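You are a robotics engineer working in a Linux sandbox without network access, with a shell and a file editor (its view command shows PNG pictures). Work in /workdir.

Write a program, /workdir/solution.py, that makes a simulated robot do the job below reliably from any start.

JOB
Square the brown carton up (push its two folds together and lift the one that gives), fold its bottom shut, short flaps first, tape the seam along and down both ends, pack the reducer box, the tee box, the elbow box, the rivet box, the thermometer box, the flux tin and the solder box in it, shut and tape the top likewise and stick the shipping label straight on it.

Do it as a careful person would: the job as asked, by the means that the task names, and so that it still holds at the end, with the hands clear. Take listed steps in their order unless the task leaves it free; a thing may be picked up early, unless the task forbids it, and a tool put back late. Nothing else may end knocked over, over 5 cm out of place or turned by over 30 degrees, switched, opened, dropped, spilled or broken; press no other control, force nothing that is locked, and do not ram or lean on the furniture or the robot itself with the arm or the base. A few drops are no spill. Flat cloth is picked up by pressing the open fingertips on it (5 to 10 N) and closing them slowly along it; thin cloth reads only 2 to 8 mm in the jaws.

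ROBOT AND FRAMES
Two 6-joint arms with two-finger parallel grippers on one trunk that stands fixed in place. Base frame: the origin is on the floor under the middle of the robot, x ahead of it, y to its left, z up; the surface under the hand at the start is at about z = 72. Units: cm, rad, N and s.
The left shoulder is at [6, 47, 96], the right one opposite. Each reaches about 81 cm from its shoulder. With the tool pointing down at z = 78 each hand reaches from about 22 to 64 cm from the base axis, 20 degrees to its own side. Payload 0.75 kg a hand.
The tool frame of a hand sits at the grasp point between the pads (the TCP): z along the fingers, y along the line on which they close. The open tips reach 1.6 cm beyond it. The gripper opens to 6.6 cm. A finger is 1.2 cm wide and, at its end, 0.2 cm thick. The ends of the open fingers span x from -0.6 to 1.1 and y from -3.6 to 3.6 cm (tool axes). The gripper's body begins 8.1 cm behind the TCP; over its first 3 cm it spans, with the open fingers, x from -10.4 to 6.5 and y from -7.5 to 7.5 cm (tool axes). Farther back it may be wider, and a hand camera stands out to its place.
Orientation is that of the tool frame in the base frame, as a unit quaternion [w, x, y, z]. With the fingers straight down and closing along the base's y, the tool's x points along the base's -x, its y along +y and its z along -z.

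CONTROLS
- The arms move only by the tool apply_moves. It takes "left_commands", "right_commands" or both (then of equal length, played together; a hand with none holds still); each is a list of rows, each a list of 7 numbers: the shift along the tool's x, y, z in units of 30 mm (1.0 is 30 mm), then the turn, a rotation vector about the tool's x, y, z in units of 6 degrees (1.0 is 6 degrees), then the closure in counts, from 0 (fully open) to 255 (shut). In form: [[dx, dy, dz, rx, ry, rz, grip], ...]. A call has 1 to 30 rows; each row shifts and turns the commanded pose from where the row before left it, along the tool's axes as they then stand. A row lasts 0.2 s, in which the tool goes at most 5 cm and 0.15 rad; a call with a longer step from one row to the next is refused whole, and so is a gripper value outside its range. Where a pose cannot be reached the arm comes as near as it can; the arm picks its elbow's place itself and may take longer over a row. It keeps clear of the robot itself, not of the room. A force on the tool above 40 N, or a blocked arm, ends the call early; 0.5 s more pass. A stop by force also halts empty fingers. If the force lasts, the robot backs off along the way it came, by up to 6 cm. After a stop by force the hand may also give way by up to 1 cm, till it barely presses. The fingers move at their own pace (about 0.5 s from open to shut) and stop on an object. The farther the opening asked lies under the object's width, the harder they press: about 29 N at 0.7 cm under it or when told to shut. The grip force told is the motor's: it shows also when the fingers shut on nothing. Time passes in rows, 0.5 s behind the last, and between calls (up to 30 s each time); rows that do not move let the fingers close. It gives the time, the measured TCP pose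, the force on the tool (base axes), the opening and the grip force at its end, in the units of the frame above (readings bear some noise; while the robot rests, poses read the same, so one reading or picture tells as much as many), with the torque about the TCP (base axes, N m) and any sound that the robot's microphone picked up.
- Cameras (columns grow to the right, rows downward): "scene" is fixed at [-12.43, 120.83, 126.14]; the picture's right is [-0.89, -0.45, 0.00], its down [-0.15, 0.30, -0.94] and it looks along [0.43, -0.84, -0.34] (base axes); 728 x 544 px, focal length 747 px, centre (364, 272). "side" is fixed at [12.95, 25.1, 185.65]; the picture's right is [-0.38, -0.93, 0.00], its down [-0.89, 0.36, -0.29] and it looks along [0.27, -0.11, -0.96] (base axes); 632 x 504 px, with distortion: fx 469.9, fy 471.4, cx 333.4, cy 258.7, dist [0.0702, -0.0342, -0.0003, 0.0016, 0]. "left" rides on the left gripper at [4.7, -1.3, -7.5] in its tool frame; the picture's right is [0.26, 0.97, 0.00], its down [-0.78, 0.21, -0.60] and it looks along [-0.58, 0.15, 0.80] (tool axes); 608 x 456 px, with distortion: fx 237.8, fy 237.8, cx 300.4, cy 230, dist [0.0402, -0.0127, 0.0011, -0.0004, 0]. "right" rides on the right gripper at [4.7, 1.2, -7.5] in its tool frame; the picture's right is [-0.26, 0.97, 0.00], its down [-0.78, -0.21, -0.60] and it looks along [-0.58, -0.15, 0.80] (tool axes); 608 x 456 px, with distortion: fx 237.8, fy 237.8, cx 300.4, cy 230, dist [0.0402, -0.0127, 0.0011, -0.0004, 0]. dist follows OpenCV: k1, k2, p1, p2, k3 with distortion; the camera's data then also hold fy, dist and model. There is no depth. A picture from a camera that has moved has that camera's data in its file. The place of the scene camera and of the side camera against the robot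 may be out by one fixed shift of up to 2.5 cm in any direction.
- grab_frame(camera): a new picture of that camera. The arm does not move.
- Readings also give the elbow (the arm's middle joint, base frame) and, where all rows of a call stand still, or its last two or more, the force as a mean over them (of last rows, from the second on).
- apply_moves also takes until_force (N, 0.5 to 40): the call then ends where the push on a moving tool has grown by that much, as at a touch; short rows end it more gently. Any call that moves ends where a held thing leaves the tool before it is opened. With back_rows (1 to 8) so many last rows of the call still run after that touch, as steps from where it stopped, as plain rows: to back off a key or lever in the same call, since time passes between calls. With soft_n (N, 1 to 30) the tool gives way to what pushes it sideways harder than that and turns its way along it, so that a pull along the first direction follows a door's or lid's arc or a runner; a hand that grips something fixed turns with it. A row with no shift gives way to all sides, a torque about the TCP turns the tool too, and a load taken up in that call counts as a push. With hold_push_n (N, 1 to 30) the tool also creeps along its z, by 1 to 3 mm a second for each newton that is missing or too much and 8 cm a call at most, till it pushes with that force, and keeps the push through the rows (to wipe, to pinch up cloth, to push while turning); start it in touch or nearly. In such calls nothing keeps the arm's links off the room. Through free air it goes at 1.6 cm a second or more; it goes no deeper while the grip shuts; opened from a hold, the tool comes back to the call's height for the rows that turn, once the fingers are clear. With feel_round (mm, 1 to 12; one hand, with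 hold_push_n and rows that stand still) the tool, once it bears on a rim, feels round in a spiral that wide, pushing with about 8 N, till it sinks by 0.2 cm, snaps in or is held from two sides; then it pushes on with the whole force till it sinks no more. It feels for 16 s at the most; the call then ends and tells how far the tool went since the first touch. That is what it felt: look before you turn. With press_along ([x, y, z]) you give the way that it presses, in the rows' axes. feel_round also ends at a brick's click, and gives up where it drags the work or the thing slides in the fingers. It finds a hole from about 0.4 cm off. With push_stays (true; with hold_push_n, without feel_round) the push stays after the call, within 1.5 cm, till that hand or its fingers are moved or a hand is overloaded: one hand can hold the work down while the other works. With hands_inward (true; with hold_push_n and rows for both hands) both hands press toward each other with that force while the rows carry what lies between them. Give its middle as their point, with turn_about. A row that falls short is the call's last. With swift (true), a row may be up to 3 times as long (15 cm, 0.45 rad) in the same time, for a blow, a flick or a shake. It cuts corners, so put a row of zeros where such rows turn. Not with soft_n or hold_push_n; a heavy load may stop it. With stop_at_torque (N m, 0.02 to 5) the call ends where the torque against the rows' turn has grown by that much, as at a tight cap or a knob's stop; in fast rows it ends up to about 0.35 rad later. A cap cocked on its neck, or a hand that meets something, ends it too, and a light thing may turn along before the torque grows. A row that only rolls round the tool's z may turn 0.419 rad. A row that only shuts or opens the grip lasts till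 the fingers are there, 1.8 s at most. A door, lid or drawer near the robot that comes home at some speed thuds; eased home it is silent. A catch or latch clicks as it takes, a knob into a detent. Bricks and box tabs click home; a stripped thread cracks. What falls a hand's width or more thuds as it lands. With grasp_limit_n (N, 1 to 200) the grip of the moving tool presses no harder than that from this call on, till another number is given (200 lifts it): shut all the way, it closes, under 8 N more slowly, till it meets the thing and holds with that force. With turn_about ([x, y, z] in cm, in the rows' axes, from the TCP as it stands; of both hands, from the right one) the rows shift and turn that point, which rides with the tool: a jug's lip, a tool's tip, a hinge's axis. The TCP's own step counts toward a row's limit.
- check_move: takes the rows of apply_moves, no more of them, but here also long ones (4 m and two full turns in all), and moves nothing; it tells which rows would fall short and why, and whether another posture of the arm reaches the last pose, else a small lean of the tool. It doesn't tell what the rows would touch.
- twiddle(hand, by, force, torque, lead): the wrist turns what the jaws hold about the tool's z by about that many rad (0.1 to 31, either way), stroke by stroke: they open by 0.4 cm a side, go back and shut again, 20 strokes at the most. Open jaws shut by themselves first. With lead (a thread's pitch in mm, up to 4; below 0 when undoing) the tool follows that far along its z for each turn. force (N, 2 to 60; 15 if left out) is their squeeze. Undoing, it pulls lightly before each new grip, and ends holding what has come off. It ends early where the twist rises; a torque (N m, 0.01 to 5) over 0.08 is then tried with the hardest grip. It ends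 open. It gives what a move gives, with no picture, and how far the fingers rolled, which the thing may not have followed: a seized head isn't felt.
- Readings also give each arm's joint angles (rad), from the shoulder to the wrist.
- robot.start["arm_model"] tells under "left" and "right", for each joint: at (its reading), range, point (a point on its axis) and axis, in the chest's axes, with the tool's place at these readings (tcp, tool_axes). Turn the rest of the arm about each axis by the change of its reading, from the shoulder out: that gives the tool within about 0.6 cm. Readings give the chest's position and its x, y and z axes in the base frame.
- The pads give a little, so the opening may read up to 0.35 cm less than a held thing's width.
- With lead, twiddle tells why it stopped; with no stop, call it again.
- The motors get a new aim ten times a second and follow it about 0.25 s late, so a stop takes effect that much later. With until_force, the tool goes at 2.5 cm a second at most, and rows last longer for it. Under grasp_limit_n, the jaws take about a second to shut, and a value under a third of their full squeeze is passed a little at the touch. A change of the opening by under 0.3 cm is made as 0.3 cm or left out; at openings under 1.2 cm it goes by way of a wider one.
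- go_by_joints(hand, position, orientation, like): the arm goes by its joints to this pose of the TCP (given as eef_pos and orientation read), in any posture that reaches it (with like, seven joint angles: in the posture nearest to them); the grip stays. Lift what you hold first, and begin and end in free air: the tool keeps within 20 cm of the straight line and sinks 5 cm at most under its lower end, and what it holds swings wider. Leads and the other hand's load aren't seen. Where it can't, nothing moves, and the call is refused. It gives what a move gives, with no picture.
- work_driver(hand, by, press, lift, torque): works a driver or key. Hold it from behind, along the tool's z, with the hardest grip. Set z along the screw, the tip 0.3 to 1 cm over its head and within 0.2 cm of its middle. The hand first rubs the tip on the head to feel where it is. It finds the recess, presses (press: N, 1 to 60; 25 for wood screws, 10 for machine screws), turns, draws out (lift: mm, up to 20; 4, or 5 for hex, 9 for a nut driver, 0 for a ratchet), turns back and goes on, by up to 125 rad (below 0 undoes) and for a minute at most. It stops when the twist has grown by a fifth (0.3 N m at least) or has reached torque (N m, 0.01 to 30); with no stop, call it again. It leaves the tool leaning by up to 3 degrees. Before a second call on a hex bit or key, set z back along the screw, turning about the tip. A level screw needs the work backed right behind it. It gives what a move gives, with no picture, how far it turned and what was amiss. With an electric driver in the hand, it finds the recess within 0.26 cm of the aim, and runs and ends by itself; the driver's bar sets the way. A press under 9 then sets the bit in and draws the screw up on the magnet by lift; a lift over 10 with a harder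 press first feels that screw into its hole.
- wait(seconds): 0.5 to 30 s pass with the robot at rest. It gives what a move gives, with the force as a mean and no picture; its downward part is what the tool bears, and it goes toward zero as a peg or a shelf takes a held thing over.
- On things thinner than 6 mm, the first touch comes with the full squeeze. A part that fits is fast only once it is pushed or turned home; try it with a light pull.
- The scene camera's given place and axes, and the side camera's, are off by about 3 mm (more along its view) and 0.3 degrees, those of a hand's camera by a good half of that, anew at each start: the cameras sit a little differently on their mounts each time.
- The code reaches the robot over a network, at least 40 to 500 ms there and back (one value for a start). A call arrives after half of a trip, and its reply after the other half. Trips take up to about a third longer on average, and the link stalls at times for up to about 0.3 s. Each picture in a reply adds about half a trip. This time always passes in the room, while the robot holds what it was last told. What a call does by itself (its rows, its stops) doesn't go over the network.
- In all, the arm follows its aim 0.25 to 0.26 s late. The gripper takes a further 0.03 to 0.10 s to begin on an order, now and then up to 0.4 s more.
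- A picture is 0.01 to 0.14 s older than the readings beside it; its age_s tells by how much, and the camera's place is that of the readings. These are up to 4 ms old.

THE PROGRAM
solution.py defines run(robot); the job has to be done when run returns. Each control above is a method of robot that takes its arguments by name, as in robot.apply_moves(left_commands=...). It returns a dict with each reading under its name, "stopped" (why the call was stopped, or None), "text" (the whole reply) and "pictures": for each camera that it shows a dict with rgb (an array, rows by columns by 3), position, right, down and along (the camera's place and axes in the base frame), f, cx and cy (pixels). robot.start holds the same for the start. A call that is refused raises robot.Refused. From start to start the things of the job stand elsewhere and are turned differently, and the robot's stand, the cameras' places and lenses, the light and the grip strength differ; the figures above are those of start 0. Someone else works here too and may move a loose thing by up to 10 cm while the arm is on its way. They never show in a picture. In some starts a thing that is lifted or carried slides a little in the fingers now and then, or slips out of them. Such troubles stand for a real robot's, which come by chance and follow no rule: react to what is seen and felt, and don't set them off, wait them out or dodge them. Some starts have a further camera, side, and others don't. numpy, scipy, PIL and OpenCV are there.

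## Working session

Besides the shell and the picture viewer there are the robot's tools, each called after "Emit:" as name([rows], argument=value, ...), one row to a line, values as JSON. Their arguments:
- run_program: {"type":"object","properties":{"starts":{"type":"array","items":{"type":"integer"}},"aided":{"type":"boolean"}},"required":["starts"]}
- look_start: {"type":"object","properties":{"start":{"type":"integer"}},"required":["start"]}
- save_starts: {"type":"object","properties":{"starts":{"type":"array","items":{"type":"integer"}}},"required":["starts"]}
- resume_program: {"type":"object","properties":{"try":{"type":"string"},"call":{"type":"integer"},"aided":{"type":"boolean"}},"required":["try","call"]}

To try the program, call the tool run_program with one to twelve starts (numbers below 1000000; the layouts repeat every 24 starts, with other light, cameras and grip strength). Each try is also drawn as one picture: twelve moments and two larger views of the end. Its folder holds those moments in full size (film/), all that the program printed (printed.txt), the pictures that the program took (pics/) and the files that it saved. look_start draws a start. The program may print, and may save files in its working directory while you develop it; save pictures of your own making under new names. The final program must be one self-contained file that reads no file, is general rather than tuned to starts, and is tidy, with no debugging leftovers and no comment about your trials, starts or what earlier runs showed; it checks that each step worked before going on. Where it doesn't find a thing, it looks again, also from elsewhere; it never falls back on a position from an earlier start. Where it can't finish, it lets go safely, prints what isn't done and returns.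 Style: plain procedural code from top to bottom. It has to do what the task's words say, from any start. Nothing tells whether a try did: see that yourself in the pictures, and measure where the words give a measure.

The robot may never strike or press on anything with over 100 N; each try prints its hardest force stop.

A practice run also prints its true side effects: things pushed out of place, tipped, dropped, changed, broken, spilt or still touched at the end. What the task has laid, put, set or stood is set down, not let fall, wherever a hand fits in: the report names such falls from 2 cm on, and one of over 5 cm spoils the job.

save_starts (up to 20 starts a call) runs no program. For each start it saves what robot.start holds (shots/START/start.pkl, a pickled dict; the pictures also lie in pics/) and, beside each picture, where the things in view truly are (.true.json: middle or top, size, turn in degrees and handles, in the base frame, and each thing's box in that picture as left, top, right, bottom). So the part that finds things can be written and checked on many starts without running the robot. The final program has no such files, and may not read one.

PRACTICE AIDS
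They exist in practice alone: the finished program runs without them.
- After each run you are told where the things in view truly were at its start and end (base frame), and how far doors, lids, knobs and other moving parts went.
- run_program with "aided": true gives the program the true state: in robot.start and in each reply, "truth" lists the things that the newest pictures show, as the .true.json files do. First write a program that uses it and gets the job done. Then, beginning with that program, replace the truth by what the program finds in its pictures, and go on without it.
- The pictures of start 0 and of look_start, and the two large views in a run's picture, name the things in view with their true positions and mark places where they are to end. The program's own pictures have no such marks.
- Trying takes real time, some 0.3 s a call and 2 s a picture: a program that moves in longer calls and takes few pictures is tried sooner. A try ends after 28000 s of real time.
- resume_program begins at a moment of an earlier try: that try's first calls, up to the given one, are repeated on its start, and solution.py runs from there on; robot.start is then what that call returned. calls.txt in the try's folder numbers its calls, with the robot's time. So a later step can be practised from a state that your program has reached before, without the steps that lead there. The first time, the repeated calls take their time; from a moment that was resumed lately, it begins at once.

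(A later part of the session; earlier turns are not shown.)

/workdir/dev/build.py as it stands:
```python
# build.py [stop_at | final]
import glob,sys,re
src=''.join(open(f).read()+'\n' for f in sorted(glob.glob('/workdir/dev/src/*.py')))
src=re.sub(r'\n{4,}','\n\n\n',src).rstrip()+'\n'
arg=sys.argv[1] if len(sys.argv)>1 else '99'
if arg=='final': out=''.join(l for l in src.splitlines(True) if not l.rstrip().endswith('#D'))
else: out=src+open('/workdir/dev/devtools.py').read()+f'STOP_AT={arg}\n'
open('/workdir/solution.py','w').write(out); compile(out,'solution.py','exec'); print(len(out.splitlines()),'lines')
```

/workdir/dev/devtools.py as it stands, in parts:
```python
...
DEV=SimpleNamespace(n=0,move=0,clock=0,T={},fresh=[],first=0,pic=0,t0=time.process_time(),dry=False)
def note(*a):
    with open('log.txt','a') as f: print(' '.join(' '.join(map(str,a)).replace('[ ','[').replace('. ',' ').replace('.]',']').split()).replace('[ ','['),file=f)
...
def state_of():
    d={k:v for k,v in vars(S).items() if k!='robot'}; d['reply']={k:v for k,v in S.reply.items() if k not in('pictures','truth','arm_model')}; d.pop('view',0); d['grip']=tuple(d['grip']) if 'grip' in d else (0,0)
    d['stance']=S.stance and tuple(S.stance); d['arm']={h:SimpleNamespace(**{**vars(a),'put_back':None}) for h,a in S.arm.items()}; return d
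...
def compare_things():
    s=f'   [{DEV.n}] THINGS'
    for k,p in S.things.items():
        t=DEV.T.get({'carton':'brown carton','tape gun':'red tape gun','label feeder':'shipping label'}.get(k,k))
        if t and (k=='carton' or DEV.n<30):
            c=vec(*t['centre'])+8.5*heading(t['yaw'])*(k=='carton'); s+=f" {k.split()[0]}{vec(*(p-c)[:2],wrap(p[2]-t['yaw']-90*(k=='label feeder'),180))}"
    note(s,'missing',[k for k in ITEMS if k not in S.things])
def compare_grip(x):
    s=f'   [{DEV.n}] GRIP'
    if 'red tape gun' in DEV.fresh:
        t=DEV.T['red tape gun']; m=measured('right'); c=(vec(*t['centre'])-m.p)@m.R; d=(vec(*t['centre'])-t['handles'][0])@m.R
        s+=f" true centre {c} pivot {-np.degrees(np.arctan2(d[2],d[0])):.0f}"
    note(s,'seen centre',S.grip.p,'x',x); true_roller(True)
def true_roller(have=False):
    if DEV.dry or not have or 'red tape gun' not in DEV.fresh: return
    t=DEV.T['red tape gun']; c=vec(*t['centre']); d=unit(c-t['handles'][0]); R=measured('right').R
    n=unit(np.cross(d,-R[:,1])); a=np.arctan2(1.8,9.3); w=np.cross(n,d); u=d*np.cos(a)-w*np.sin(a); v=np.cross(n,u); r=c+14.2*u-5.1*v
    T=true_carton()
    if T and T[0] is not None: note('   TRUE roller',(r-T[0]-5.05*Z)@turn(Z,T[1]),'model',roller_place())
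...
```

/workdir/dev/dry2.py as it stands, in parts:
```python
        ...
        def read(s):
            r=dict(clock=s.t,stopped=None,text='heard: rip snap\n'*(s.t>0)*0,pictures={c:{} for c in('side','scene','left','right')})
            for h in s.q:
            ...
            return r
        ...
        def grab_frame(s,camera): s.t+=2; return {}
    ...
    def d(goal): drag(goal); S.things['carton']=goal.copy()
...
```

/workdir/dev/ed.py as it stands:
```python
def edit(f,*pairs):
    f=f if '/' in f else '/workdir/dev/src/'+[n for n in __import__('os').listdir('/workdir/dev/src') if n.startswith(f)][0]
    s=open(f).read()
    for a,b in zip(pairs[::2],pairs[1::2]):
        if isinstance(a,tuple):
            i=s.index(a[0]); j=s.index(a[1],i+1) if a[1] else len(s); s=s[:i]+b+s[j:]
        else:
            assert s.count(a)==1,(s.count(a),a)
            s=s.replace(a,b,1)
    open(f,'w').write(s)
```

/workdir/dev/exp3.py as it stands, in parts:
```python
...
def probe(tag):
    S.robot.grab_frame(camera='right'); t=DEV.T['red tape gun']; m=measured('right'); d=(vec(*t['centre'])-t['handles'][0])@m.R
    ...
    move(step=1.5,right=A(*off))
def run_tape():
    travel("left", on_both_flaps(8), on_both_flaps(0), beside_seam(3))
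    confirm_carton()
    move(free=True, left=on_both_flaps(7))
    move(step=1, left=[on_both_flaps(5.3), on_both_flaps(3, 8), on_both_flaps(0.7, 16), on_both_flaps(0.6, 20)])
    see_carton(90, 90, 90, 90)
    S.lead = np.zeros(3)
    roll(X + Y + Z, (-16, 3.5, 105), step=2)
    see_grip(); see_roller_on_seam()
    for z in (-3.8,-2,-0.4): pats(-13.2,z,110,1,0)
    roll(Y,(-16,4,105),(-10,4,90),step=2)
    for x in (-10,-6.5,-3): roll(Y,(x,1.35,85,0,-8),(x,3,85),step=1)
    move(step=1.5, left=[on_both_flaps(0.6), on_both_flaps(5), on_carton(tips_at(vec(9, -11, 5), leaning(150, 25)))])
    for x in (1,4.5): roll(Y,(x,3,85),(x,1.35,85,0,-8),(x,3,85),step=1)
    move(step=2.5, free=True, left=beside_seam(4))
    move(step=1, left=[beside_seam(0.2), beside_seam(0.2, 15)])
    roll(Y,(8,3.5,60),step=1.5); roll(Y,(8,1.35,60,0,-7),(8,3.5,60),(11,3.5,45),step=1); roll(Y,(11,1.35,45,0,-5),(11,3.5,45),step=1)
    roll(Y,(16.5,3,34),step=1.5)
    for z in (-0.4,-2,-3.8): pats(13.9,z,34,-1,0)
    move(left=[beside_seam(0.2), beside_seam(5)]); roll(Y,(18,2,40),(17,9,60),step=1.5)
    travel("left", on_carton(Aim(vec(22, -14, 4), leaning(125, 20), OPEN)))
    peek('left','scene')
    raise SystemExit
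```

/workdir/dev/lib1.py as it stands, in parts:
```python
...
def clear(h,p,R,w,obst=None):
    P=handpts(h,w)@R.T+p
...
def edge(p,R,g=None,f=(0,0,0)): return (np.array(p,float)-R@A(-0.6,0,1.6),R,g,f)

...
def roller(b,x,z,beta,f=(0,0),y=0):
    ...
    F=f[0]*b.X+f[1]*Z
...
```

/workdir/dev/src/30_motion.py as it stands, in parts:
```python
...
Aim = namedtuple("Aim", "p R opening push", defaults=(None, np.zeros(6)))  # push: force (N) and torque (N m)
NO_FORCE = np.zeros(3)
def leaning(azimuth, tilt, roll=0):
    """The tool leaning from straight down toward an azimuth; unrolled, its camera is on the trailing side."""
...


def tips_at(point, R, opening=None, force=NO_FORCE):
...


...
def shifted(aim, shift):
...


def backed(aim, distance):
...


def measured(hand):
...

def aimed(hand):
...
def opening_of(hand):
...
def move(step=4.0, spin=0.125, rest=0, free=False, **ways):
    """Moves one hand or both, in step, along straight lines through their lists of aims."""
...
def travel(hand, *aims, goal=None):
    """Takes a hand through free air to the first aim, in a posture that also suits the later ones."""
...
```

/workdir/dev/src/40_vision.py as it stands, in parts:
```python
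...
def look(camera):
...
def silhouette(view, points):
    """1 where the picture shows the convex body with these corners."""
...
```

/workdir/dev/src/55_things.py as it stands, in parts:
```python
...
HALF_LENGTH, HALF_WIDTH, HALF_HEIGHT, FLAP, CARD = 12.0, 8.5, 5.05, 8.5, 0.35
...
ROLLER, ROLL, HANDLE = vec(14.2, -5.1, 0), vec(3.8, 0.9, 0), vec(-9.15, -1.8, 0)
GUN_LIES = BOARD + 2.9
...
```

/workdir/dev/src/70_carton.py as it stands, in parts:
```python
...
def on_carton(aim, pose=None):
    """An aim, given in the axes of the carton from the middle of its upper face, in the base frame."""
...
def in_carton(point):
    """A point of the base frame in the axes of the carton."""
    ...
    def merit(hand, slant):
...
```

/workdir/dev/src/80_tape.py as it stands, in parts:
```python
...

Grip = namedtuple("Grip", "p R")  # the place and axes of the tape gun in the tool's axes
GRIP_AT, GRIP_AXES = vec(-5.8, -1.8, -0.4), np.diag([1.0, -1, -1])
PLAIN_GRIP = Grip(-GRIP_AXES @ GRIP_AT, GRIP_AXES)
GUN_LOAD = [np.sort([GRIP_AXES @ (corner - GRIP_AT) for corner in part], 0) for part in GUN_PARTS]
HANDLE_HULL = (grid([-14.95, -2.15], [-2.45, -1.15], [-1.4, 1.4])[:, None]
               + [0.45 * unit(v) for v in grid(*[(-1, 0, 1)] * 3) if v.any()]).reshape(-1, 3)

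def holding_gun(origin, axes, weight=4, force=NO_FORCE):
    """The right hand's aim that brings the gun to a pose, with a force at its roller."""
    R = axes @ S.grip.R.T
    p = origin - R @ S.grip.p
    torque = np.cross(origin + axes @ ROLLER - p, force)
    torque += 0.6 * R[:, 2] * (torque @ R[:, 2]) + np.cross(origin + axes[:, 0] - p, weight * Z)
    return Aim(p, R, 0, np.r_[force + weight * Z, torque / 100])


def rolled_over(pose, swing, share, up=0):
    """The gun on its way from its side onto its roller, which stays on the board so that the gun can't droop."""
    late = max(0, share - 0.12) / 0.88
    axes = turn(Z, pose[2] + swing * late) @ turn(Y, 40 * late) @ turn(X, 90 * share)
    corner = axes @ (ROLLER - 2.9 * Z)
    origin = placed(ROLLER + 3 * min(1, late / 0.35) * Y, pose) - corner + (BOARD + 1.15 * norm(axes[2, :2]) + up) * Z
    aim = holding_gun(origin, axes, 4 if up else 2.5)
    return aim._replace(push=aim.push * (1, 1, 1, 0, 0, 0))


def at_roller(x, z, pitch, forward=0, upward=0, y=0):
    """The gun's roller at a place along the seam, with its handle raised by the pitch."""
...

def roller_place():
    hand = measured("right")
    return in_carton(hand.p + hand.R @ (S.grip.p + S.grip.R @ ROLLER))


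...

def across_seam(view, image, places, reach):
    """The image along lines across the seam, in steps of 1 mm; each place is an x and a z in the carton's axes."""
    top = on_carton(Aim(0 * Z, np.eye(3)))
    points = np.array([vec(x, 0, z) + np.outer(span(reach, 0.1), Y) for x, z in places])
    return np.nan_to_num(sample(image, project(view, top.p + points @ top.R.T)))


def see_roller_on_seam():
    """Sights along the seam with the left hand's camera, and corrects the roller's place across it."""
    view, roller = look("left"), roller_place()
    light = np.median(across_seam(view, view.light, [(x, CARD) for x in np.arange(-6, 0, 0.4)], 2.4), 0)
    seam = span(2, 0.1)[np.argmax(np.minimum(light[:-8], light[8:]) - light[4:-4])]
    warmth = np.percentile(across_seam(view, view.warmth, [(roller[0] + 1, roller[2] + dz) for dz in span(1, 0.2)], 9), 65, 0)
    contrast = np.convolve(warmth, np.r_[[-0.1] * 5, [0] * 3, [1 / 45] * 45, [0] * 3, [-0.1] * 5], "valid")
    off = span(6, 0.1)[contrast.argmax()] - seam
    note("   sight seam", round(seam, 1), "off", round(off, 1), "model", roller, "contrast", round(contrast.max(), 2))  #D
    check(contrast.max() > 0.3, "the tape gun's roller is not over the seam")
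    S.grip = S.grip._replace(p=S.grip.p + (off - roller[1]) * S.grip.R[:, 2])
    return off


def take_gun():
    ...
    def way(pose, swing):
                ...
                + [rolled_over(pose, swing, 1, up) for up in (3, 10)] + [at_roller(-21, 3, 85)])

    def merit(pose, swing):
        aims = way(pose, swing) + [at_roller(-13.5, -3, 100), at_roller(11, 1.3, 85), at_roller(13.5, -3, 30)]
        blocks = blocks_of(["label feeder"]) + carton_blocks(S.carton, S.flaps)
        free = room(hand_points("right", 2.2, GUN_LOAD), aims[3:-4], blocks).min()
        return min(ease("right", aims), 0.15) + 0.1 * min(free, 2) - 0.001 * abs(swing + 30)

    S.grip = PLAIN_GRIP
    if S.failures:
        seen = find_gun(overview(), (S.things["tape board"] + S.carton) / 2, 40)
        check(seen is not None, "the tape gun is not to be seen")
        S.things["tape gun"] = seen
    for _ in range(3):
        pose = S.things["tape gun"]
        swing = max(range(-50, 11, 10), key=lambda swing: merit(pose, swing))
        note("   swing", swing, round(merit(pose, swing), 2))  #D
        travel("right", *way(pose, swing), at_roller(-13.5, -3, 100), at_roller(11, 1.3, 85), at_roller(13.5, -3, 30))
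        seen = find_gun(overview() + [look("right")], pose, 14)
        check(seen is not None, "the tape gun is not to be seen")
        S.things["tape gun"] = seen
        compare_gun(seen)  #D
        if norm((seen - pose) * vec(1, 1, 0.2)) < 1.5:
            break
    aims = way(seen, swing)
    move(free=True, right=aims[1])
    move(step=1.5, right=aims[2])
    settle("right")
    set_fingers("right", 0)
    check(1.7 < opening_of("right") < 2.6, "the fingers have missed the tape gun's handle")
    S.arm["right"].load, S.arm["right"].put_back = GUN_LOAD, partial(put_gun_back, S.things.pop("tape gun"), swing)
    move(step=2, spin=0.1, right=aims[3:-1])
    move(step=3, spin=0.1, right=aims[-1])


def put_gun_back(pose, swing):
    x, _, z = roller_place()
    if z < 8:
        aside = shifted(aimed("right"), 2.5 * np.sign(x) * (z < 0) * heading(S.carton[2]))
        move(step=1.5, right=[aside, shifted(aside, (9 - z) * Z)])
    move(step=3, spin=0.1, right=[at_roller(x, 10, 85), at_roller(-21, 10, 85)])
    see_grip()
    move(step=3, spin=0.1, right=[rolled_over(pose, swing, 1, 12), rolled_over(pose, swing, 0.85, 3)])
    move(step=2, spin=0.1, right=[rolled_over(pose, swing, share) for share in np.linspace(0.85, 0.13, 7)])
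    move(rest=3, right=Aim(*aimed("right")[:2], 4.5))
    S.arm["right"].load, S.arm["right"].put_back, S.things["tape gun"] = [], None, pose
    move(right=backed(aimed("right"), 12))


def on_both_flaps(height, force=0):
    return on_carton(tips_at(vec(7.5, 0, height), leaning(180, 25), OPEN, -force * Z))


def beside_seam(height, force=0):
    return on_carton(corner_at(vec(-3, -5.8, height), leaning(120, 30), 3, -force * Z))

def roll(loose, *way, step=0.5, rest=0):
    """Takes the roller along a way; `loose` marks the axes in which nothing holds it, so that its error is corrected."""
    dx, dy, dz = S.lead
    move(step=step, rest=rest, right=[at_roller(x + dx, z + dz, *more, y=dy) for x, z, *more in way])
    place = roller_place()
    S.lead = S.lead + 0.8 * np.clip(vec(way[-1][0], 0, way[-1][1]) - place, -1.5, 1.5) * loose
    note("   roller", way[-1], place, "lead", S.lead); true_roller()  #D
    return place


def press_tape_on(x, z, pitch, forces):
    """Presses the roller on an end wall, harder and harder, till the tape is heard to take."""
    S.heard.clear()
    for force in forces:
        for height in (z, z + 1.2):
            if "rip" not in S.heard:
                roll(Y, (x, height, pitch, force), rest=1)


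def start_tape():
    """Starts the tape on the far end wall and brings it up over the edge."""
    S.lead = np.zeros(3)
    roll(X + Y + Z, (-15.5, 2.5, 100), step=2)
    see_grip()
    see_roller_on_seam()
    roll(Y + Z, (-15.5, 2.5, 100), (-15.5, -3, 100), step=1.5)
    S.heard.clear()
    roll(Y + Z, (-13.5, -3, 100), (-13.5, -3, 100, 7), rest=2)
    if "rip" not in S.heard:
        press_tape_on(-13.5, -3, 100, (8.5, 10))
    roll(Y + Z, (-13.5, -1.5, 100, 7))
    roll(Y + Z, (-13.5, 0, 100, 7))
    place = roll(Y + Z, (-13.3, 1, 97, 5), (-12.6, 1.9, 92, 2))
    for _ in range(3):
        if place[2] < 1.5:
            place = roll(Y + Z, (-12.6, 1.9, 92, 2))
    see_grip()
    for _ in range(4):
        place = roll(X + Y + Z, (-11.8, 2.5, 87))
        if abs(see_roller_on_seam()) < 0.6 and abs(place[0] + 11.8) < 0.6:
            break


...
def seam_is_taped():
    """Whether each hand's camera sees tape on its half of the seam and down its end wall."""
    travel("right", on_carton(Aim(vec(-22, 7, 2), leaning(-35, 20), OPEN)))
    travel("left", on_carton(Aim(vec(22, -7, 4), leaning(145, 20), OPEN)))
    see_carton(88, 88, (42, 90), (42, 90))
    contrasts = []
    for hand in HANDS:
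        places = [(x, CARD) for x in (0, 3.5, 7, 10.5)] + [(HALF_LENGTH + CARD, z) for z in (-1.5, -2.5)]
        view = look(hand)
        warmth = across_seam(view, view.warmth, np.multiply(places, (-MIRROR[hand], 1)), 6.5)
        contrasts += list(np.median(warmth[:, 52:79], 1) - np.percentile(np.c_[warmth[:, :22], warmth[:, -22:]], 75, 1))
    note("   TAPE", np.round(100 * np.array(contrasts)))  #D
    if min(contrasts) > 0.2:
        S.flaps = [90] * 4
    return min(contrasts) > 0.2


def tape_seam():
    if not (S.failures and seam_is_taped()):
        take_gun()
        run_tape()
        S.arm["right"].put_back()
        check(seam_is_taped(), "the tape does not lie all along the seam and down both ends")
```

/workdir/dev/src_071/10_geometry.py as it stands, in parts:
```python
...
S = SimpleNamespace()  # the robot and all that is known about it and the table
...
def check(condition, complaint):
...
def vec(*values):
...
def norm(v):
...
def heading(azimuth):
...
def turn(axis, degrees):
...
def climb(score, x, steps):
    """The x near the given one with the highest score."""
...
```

```bash
cd /workdir/dev; cp -r src src_072; cat > /tmp/e.py <<'EOF'
exec(open('ed.py').read())
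edit('80',
('Grip = namedtuple','GUN_LOAD'),
'''GRIP_AT, GRIP_AXES, GUN_MIDDLE, GUN_WEIGHT = vec(-4.8, -1.8, -0.4), np.diag([1.0, -1, -1]), vec(3.1, -0.5, 0), 4.6
WALL = HALF_LENGTH + CARD + 1.15  # how far from the carton's middle the roller is on an end wall
''',
('def holding_gun','def rolled_over'),
'''def gun_in_hand(seat):
    """The gun's place and axes in the tool's, as it has pivoted, twisted and slid two ways in the fingers."""
    R = turn(Y, seat[0]) @ turn(Z, seat[1]) @ GRIP_AXES
    return Aim(vec(seat[2], 0, seat[3]) - R @ GRIP_AT, R)


def holding_gun(origin, axes, weight=4, force=NO_FORCE):
    """The right hand's aim that brings the gun to a pose, with a force at its roller."""
    gun = gun_in_hand(S.seat)
    R = axes @ gun.R.T
    p = origin - R @ gun.p
    torque = np.cross(origin + axes @ ROLLER - p, force) + np.cross(origin + axes @ GUN_MIDDLE - p, weight * Z)
    return Aim(p, R, 0, np.r_[force + weight * Z, torque / 100])


''',
('def roller_place','def across_seam'),
'''def gun_point(point):
    """A point of the held gun, in the axes of the carton."""
    hand, gun = measured("right"), gun_in_hand(S.seat)
    return in_carton(hand.p + hand.R @ (gun.p + gun.R @ point))


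def felt_twist():
    """How far the gun's handle has twisted in the fingers, which it forces apart."""
    return np.interp(opening_of("right") - S.snug, (0.01, 0.04, 0.19, 0.55, 1.0), (0, 2.5, 9, 20, 30))


def see_grip():
    """Finds from the outline of its red handle how the gun sits in the fingers."""
    view, hand = look("right"), measured("right")
    red = np.clip((-0.04 - view.green) / 0.1, 0, 1) * (view.light > 3) - 0.5

    def handle(seat):
        gun = gun_in_hand(seat)
        return silhouette(view, hand.p + (gun.p + HANDLE_HULL @ gun.R.T) @ hand.R.T)

    seat = climb(lambda seat: (handle(seat) * red).sum() - 20 * norm(seat / vec(20, 5, 1, 1)) ** 2, np.zeros(4), vec(-6, 4, 0.6, 0.6))
    check(np.average(red, weights=handle(seat)) > 0.25, "the tape gun is not in the hand")
    S.seat = seat * vec(0.6, 0, 1.4, 0) + vec(0, np.sign(seat[1] - 1) * felt_twist(), 0, 0)  # the outline overstates the pivot
    compare_grip(seat)  #D


''',
'view, roller = look("left"), roller_place()','view, roller = look("left"), gun_point(ROLLER)',
'    S.grip = S.grip._replace(p=S.grip.p + (off - roller[1]) * S.grip.R[:, 2])','    S.seat[3] -= off - roller[1]',
'''    def merit(pose, swing):
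        aims = way(pose, swing) + [at_roller(-13.5, -3, 100), at_roller(11, 1.3, 85), at_roller(13.5, -3, 30)]
''','''    def merit(pose, swing):
        aims = way(pose, swing) + seam
''',
'    S.grip = PLAIN_GRIP\n','''    S.seat = np.zeros(4)
    seam = [at_roller(-WALL, -4.5, 120), at_roller(10, 1.3, 85), at_roller(WALL, -4.5, 15)]
''',
'travel("right", *way(pose, swing), at_roller(-13.5, -3, 100), at_roller(11, 1.3, 85), at_roller(13.5, -3, 30))','travel("right", *way(pose, swing), *seam)',
('    move(step=3, spin=0.1, right=aims[-1])','def on_both_flaps'),
'''    move(step=3, spin=0.1, right=aims[-1])
    S.snug = opening_of("right")


def put_gun_back(pose, swing):
    """Takes the gun round the carton's near side and lays it down where it was."""
    x, y, z = gun_point(ROLLER)
    if abs(y) < 12 and z < 2:
        aside = shifted(aimed("right"), 2.5 * np.sign(x) * (z < 0) * heading(S.carton[2]))
        move(step=1.5, right=[aside, shifted(aside, (3 - z) * Z)])
    if abs(y) < 12:
        move(step=3, spin=0.1, right=[at_roller(x, 3, 85, y=14), at_roller(min(x, -12), 3, 85, y=14)])
    see_grip()
    move(step=3, spin=0.1, right=[rolled_over(pose, swing, 1, 12), rolled_over(pose, swing, 0.85, 3)])
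    move(step=2, spin=0.1, right=[rolled_over(pose, swing, share) for share in np.linspace(0.85, 0.13, 7)])
    check(measured("right").p[2] < GUN_LIES + 3, "the tape gun does not come down on its board")
    move(rest=3, right=Aim(*aimed("right")[:2], 4.5))
    S.arm["right"].load, S.arm["right"].put_back, S.things["tape gun"] = [], None, pose
    move(right=backed(aimed("right"), 12))


''',
('def roll(loose','def run_tape'),
'''def roll(loose, *way, step=0.5, rest=0):
    """Takes the roller along a way; `loose` marks the axes in which nothing holds it, so that its error is corrected."""
    dx, dy, dz = S.lead
    move(step=step, rest=rest, right=[at_roller(x + dx, z + dz, *more, y=dy) for x, z, *more in way])
    if abs(wrist_twist()) > 40:
        S.seat[1] = np.sign(wrist_twist()) * felt_twist()
    S.seat[1] = np.clip(S.seat[1], -felt_twist(), felt_twist())
    place, aim = gun_point(ROLLER), at_roller(*way[-1][:3])
    S.lead = S.lead + 0.8 * np.clip((aim.p - measured("right").p) @ turn(Z, S.carton[2]), -1.5, 1.5) * 0 * loose
    S.lead = S.lead + 0.8 * np.clip(vec(way[-1][0], 0, way[-1][1]) - place, -1.5, 1.5) * loose
    note("   roller", vec(*way[-1]), place, "lead", S.lead, "twist", round(S.seat[1], 1), "wall", round(wall_force(), 1))  #D
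    return place


def wrist_twist():
    """The torque (N cm) about the right tool's own axis."""
    return 100 * measured("right").R[:, 2] @ S.reply["right_wrist_torque"]


def wall_force():
    """The force along the seam on the roller, from the torque that the gun's weight does not account for."""
    grip = gun_point(GRIP_AT)
    return (wrist_twist() - GUN_WEIGHT * (grip - gun_point(GUN_MIDDLE))[0]) / (grip - gun_point(ROLLER))[2]


def roll_on_wall(side, heights, pitches):
    """Rolls the tape onto the far (-1) or near (1) end wall with a steady force. Returns where the wall was felt."""
    roll(X + Y + Z, (side * (WALL + 2), heights[0], pitches[0]), step=1.5)
    force, rips = 2.0, S.heard.count("rip")
    for z, pitch in zip(heights, pitches):
        for _ in range(8):
            before = S.heard.count("rip")
            place = roll(Y + Z, (side * WALL, z, pitch, -side * force), rest=1)
            lacking = 4.4 - side * wall_force()
            force += np.clip(1.2 * lacking, -2, 2.5)
            check(side * place[0] > WALL - 3 and abs(S.seat[1]) < 28, "the roller finds no hold on the end wall")
            if (lacking < 0.6 or S.heard.count("rip") > before) and abs(place[2] - z) < 0.7:
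                break
        probe()  #D
    check(S.heard.count("rip") > rips, "the tape does not take on the end wall")
    return place[0], force


def start_tape():
    """Starts the tape on the far end wall and brings it over the edge. Returns how far the carton was off along the seam."""
    S.lead = np.zeros(3)
    roll(X + Y + Z, (-WALL - 2.5, 2.5, 105), step=2)
    see_grip()
    see_roller_on_seam()
    S.heard.clear()
    wall, _ = roll_on_wall(-1, np.linspace(-4.5, -0.1, 5), [114] * 5)
    off = np.clip(wall + WALL - 0.4, -1.5, 1.5)
    roll(Y, (off - WALL - 0.7, 0, 112), (off - WALL, 2.7, 100), (off - 10.3, 2.7, 85), step=1.2)
    see_grip()
    for _ in range(4):
        place = roll(X + Y + Z, (off - 10.3, 2.5, 85))
        if abs(see_roller_on_seam()) < 0.6 and abs(place[0] - off + 10.3) < 0.6:
            break
    return off


def finish_tape():
    """Takes the tape down the near end wall, with the handle as low as the robot's body allows, and cuts it."""
    heights = np.linspace(-0.4, -4.5, 5)
    pitches = np.interp(on_carton(Aim(0 * Z, np.eye(3))).p[2] + heights, (77.5, 81.5), (39, 24))
    roll(Y, (gun_point(ROLLER)[0], 3, 80), (WALL + 1, 3, pitches[0]), (WALL + 2, 2, pitches[0]), step=1.2)
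    _, force = roll_on_wall(1, heights, pitches)
    for pitch in (46, 53, 58):
        if "snap" not in S.heard:
            roll(Y + Z, (WALL, -4.5, pitch, -0.6 * force))
    roll(Y, (WALL + 3, -4.5, 58), (WALL + 3, 3, 85), step=1.5)


''',
('    start_tape()\n','    move(step=2.5, free=True, left=beside_seam(4))'),
'''    off = start_tape()
    S.heard.clear()
    roll(Y, (off - 10.3, 1.35, 85, 0, -12), rest=1)
    for x in (-7, -3):
        roll(X + Y, (off + x, 1.35, 85, 0.5, -12), step=0.7)
    check("rip" in S.heard and "snap" not in S.heard, "the tape does not run off the roll")
    move(step=1.5, left=[on_both_flaps(0.6), on_both_flaps(5), on_carton(tips_at(vec(9, -11, 5), leaning(150, 25)))])
    for x in (3, 8, 10.3):
        roll(X + Y, (off + x, 1.35, 85, 0.5, -12), step=0.8)
    probe()  #D
''',
('    note("   TAPE"','def tape_seam'),
'''    note("   TAPE", np.round(100 * np.array(contrasts)).reshape(2, -1))  #D
    if np.max(np.reshape(contrasts, (2, -1))[:, :4]) > 0.3:
        S.flaps = [90] * 4
    return min(contrasts) > 0.2


''',
'for z in (-1.5, -2.5)]','for z in (-1.2, -2.4, -3.6)]',
'''    place, aim = gun_point(ROLLER), at_roller(*way[-1][:3])
    S.lead = S.lead + 0.8 * np.clip((aim.p - measured("right").p) @ turn(Z, S.carton[2]), -1.5, 1.5) * 0 * loose
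''','    place = gun_point(ROLLER)\n')
edit('/workdir/dev/devtools.py',"""; d['grip']=tuple(d['grip']) if 'grip' in d else (0,0)""",'',
"""note(s,'seen centre',S.grip.p,'x',x)""","""note(s,'seen centre',gun_in_hand(S.seat).p,'x',x,'seat',S.seat)""",
"""pivot {-np.degrees(np.arctan2(d[2],d[0])):.0f}\"""","""pivot {-np.degrees(np.arctan2(d[2],d[0])):.0f} twist {np.degrees(np.arctan2(d[1],d[0]))+10.9:.1f}\"""",
"roller_place())","gun_point(ROLLER))",
" S.grip=Grip(*getattr(S,'grip',(0,0)));","",
"def compare_gun(p):","""def probe():
    if DEV.dry or not DEV.T: return
    S.robot.grab_frame(camera='right')
    if 'red tape gun' in DEV.fresh:
        t=DEV.T['red tape gun']; d=(vec(*t['centre'])-t['handles'][0])@measured('right').R
        note('   PROBE twist',round(np.degrees(np.arctan2(d[1],d[0]))+10.9,1),'felt',round(S.seat[1],1),'pivot',round(-np.degrees(np.arctan2(d[2],d[0])))); true_roller(True)
def compare_gun(p):""")
EOF
python3 /tmp/e.py; grep -n "roller_place\|S.grip\|PLAIN_GRIP" src/*.py devtools.py
python3 - <<'EOF'
s=open('/workdir/dev/drystubs.py').read()
s+='''
G['wall_force']=lambda:4.5*np.sign(g.gun_point(g.ROLLER)[0])
G['wrist_twist']=lambda:(80*np.sign(g.gun_point(g.ROLLER)[0]) if g.gun_point(g.ROLLER)[2]<0.2 else 0)
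G['felt_twist']=lambda:float(os.environ.get('TW',12))*(1 if g.gun_point(g.ROLLER)[2]<0.2 else 0.5)
'''
open('/workdir/dev/drystubs.py','w').write(s)
EOF
python3 build.py; OMP_NUM_THREADS=1 python3 dry2.py 0 5 11 > /tmp/a.txt 2>&1 & OMP_NUM_THREADS=1 python3 dry2.py 2 16 15 > /tmp/b.txt 2>&1; wait; cat /tmp/a.txt /tmp/b.txt | grep -E "==|gun|tape|roll|Error|line" | head -60
```

```text
2348 lines
The carton is packed, taped and labelled.
== 0 time 866 cpu 12
  HOP take_gun:1757 right
  HOP seam_is_taped:1899 right
  HOP take_gun:1757 right
The carton is packed, taped and labelled.
== 5 time 881 cpu 12
  HOP take_gun:1757 right
  HOP seam_is_taped:1899 right
  HOP take_gun:1757 right
The carton is packed, taped and labelled.
== 11 time 882 cpu 12
  HOP take_gun:1757 right
  HOP seam_is_taped:1899 right
  HOP take_gun:1757 right
The carton is packed, taped and labelled.
== 2 time 889 cpu 13
  HOP take_gun:1757 right
  HOP seam_is_taped:1899 right
  HOP take_gun:1757 right
The carton is packed, taped and labelled.
== 16 time 871 cpu 12
  HOP take_gun:1757 right
  HOP seam_is_taped:1899 right
  CLEAR carry_round:1454 right tape gun -0.4
  HOP take_gun:1757 right
The carton is packed, taped and labelled.
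== 15 time 882 cpu 12
  HOP take_gun:1757 right
  HOP seam_is_taped:1899 right
  HOP take_gun:1757 right
```

```bash
cd /workdir/dev; python3 build.py 6
```

```text
2348 lines
```

Emit:
resume_program(try="072_start5", call=202, aided=true)

```text
start 5: the program ran to its end; ended at 659 s after 211 calls; force stops 0; side effects: none; picture: runs/076_start5/film.png
truly, at the start (base frame, cm): brown carton middle [33.0, 3.1, 72.2], turned -74.0 degrees; reducer box middle [39.8, 50.7, 75.2], turned 8.0 degrees; brown carton inside top [28.8, 1.8, 80.8], turned -74.0 degrees; tee box middle [50.1, 51.7, 74.8], turned 3.0 degrees; elbow box middle [40.5, 42.9, 74.6], turned 7.0 degrees; rivet box middle [50.9, 43.9, 74.5], turned 10.0 degrees; thermometer box middle [41.3, 35.2, 74.7], turned 4.0 degrees; flux tin middle [51.6, 36.2, 74.6], turned 6.0 degrees; solder box middle [42.0, 27.4, 75.0], turned 9.0 degrees; shipping label middle [49.2, -49.0, 80.7], turned -88.0 degrees; brown carton left wall middle [32.0, 6.5, 72.9], turned to 2.0 degrees (shut 90.0, open 0.0); brown carton left bottom flap middle [23.4, 3.9, 72.9], turned to 0.0 degrees (shut 90.0, open 0.0); brown carton front bottom flap middle [24.0, 0.5, 72.2], turned to 0.0 degrees (shut 90.0, open 0.0); brown carton left top flap middle [40.7, 9.0, 72.9], turned to 0.0 degrees (shut 90.0, open 0.0); brown carton front top flap middle [42.0, 5.8, 72.2], turned to 0.0 degrees (shut 90.0, open 0.0); brown carton back wall middle [37.8, -13.2, 73.2], turned to 178.0 degrees (shut 90.0, open 0.0)
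truly, at the end (base frame, cm): brown carton middle [34.7, -5.9, 85.6], turned -30.0 degrees; reducer box middle [39.8, 50.7, 75.2], turned 8.0 degrees; brown carton inside top [39.0, 1.6, 90.1], turned -30.0 degrees; tee box middle [50.1, 51.7, 74.8], turned 3.0 degrees; elbow box middle [40.5, 42.9, 74.6], turned 7.0 degrees; rivet box middle [50.9, 43.9, 74.5], turned 10.0 degrees; thermometer box middle [41.3, 35.2, 74.7], turned 4.0 degrees; flux tin middle [51.6, 36.2, 74.6], turned 6.0 degrees; solder box middle [42.0, 27.4, 75.0], turned 9.0 degrees; shipping label middle [49.2, -49.0, 80.7], turned -88.0 degrees; brown carton right wall middle [49.8, -4.6, 85.6], turned to 87.7 degrees (shut 90.0, open 0.0); brown carton left wall middle [28.7, 7.6, 85.6], turned to 87.7 degrees (shut 90.0, open 0.0); brown carton left bottom flap middle [32.4, 5.3, 90.3], turned to 89.9 degrees (shut 90.0, open 0.0); brown carton right bottom flap middle [46.2, -2.3, 90.3], turned to 89.9 degrees (shut 90.0, open 0.0); brown carton right top flap middle [49.8, -4.6, 76.7], turned to 0.7 degrees (shut 90.0, open 0.0); brown carton left top flap middle [28.7, 7.6, 76.7], turned to -0.4 degrees (shut 90.0, open 0.0)
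truly, parts that move: brown carton left wall turns from 90 (shut) to 0 (open) degrees: 2 at the start, 2 to 87.8 on the way, 87.7 at the end; brown carton left bottom flap turns from 90 (shut) to 0 (open) degrees: 0 at the start, 0 to 90 on the way, 89.9 at the end; brown carton front bottom flap turns from 90 (shut) to 0 (open) degrees: 0 at the start, 0 to 90.3 on the way, 90.2 at the end; brown carton left top flap turns from 90 (shut) to 0 (open) degrees: 0 at the start, -0.5 to 0 on the way, -0.4 at the end; brown carton front top flap turns from 90 (shut) to 0 (open) degrees: 0 at the start, 0 to 1.7 on the way, 1.5 at the end; brown carton back wall turns from 90 (shut) to 0 (open) degrees: 178 at the start, 92.2 to 178 on the way, 92.3 at the end; brown carton back bottom flap turns from 90 (shut) to 0 (open) degrees: 52.9 at the start, 52.9 to 90.3 on the way, 90.2 at the end; brown carton right bottom flap turns from 90 (shut) to 0 (open) degrees: 88.9 at the start, 88.9 to 90 on the way, 89.9 at the end
Trying to tape the bottom seam: the roller finds no hold on the end wall
Trying to tape the bottom seam: the roller finds no hold on the end wall
Trying to tape the bottom seam: the roller finds no hold on the end wall
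The carton is packed, taped and labelled.
```

```bash
cd /workdir; cut -c1-190 runs/076_start5/log.txt | grep -v "^\[.*\(take_gun\|stand_back\|park\)" | head -60
```

```text
RESUMED /workdir/runs/075_start5/ck/05_202_327.6.pkl
CHECKPOINT 5 tape the bottom seam call 202 cpu 0
swing -50 0.33
found gun [41.1 -33.5 2 ] 0.78 0.58
gun err [-0.5 -0.1 0 ]
[212 348] run_tape:1875 l p[31.9 5.4 100.3] d[-0.2 -0.1 0.2] a1 F[0 -0 3] o6.59
[213] SEEN run_tape:1876 [39.1 1.5 149.4] [85 85 54 44] 0.41 moved [0 0.1 0 ] err [0.2 -0.2 -0.6] z 85.6 back b=53 front b=46 left b=89 left wall=88 right b=89
[214 350] run_tape:1877 l p[32 5.6 99.1] d[-0.1 -0 0 ] a0 F[-1 -1 2] o6.59
[215 353] run_tape:1878 l p[31.8 5.4 93 ] d[-0.4 -0.2 0.4] a1 F[-2 0 31] o6.56
[216] SEEN run_tape:1880 [39.1 1.6 147.4] [90 90 90 90] 0.50 moved [0 0.1 -2 ] err [0.2 -0 -2.6] z 85.6 back b=90 front b=90 left b=90 left wall=88
[217 354] start_tape:1846 r p[59.6 -10.9 110.4] d[-0.1 0.2 -0.2] a1 F[1 0 -1] o2.18 tz-7
roller [-16 2.5 105 ] [-15.7 -0 2.3] lead [-0.2 0 0.1] twist 0.0 wall -0.2
[218] GRIP true centre [4.7 -2 -0.3] pivot -3 twist 1.0 seen centre [4.7 -1.8 -0.4] x [-0.6 2.1 -0 0.6] seat [-0.4 0 -0.1 0 ]
TRUE roller [-16 -0.3 2.5] model [-15.7 -0.1 2.4]
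sight seam 0.4 off -0.3 model [-15.7 -0.1 2.4] contrast 1.1
[220 357] roll_on_wall:1827 r p[61.5 -12.5 101.8] d[-0.1 0 -0.4] a0 F[-0 0 -2] o2.18 tz-8
roller [-15.5 -4.5 114 ] [-15.6 0.1 -4.7] lead [-0.2 -0.1 0.3] twist 0.0 wall 0.1
[221 359] roll_on_wall:1832 r p[59.6 -10.8 100.8] d[-0.3 0.5 -1.6] a2 F[11 3 -8] o2.18 tz-26
roller [-13.5 -4.5 114 2 ] [-12.9 0.1 -5.6] lead [-0.2 -0.1 1.1] twist 0.0 wall -1.0
[222 360] roll_on_wall:1832 r p[59.4 -10.5 101.6] d[-0.5 0.8 -1.6] a2 F[3 -0 -10] o2.18 tz-35
roller [-13.5 -4.5 114 4.5] [-12.8 -0 -4.9] lead [-0.2 -0.1 1.5] twist 0.0 wall -1.6
[223 361] roll_on_wall:1832 r p[59.1 -10.1 101.9] d[-0.8 1.2 -1.6] a2 F[6 -1 -9] o2.21 tz-67
roller [-13.5 -4.5 114 7 ] [-12.8 -0.2 -4.9] lead [-0.2 -0 1.8] twist -1.7 wall -3.6
[224 362] roll_on_wall:1832 r p[59 -10 102.2] d[-0.8 1.4 -1.6] a2 F[12 2 -9] o2.24 tz-76
roller [-13.5 -4.5 114 8 ] [-12.7 -0.2 -4.6] lead [-0.2 0.1 1.9] twist -3.4 wall -4.1
PROBE twist -5.2 felt -3.4 pivot -4
TRUE roller [-13.6 -0.4 -5 ] model [-12.7 -0.2 -4.6]
[226 364] roll_on_wall:1832 r p[58.8 -10 103.4] d[-0.9 1.5 -1.7] a2 F[6 -0 -9] o2.30 tz-71
roller [-13.5 -3.4 114 8.3] [-12.8 -0.1 -3.6] lead [-0.2 0.2 2.1] twist -6.0 wall -3.9
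PROBE twist -6.9 felt -6.0 pivot -4
TRUE roller [-13.4 -0.4 -3.8] model [-12.8 -0.1 -3.6]
[228 365] roll_on_wall:1832 r p[58.7 -10 104.6] d[-1 1.6 -1.7] a2 F[5 -2 -9] o2.40 tz-81 heard: rip
roller [-13.5 -2.3 114 9 ] [-13 -0.1 -2.6] lead [-0.2 0.3 2.3] twist -9.9 wall -4.4
PROBE twist -9.8 felt -9.9 pivot -4
TRUE roller [-13.4 -0.6 -2.8] model [-13 -0.1 -2.6]
[230 367] roll_on_wall:1832 r p[58.8 -10 106 ] d[-0.8 1.6 -1.7] a2 F[5 -2 -10] o2.50 tz-86 heard: rip
roller [-13.5 -1.2 114 8.9] [-13 -0.1 -1.2] lead [-0.2 0.3 2.3] twist -13.0 wall -4.7
PROBE twist -13.2 felt -13.0 pivot -5
TRUE roller [-13.4 -0.7 -1.3] model [-13 -0.1 -1.2]
[232 368] roll_on_wall:1832 r p[58.8 -10 107.2] d[-0.9 1.7 -1.5] a2 F[5 -1 -10] o2.56 tz-93
roller [-13.5 -0.1 114 8.5] [-12.9 -0.1 0.1] lead [-0.2 0.4 2.1] twist -14.8 wall -5.2
PROBE twist -15.5 felt -14.8 pivot -5
TRUE roller [-13.4 -0.6 -0.4] model [-12.9 -0.1 0.1]
[234 373] start_tape:1852 r p[49.1 -4.7 113.2] d[0 0.2 -1.4] a2 F[8 6 -5] o2.18 tz-0
roller [-10.1 2.7 85 ] [-5 0.6 4.6] lead [-0.2 -0.1 2.1] twist -0.0 wall 0.0
[235] GRIP true centre [5.4 -2.2 -0.2] pivot -4 twist -0.4 seen centre [5.2 -1.8 -0.1] x [-5 -1.1 0.3 0.9] seat [-3 -0 0.4 0 ]
TRUE roller [-5.5 -0.1 3.8] model [-4.9 -0.1 4.1]
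[236 374] start_tape:1855 r p[49.5 -4.4 114.2] d[0 -0 -0.6] a1 F[-6 -4 -6] o2.18 tz18
roller [-10.1 2.5 85 ] [-9.9 0.1 4.1] lead [-0.3 -0.2 0.9] twist -0.0 wall 0.5
sight seam 0.3 off 0.3 model [-9.9 0.1 4.1] contrast 1.17
[238 376] run_tape:1883 r p[49.6 -4.3 111.8] d[-0.1 -0.1 -0.6] a1 F[2 1 11] o2.18 tz10 heard: rip
roller [-10.1 1.4 85 0 -12 ] [-10.4 0.2 1.6] lead [-0.3 -0.4 0.9] twist -0.0 wall 0.0
[239 378] run_tape:1885 r p[47.1 -2.6 111.8] d[0.1 -0.3 -0.6] a2 F[5 3 6] o2.18 tz-9 heard: rip
roller [-6.8 1.4 85 0.5 -12 ] [-7.8 0.2 1.6] lead [0.5 -0.5 0.9] twist -0.0 wall -1.0
[240 380] run_tape:1885 r p[43.2 0.1 112 ] d[0.1 -0.3 -0.5] a1 F[5 3 9] o2.18 tz-2 heard: rip
roller [-2.8 1.4 85 0.5 -12 ] [-3 -0 1.8] lead [0.6 -0.5 0.9] twist -0.0 wall -0.6
[241 384] run_tape:1887 l p[37.3 16.4 96.8] d[0.1 0.1 -0.2] a1 F[5 -5 -1] o6.59 heard: rip
[242 387] run_tape:1889 r p[37.8 3.5 111.9] d[-0 -0.2 -0.5] a1 F[3 3 7] o2.18 tz3 heard: rip, rip
roller [3.2 1.4 85 0.5 -12 ] [3.7 0 1.8] lead [0.2 -0.5 0.9] twist -0.0 wall -0.3
[243 389] run_tape:1889 r p[34.2 6.1 112 ] d[0.2 -0 -0.5] a1 F[-0 -5 7] o2.18 tz4 heard: rip
```

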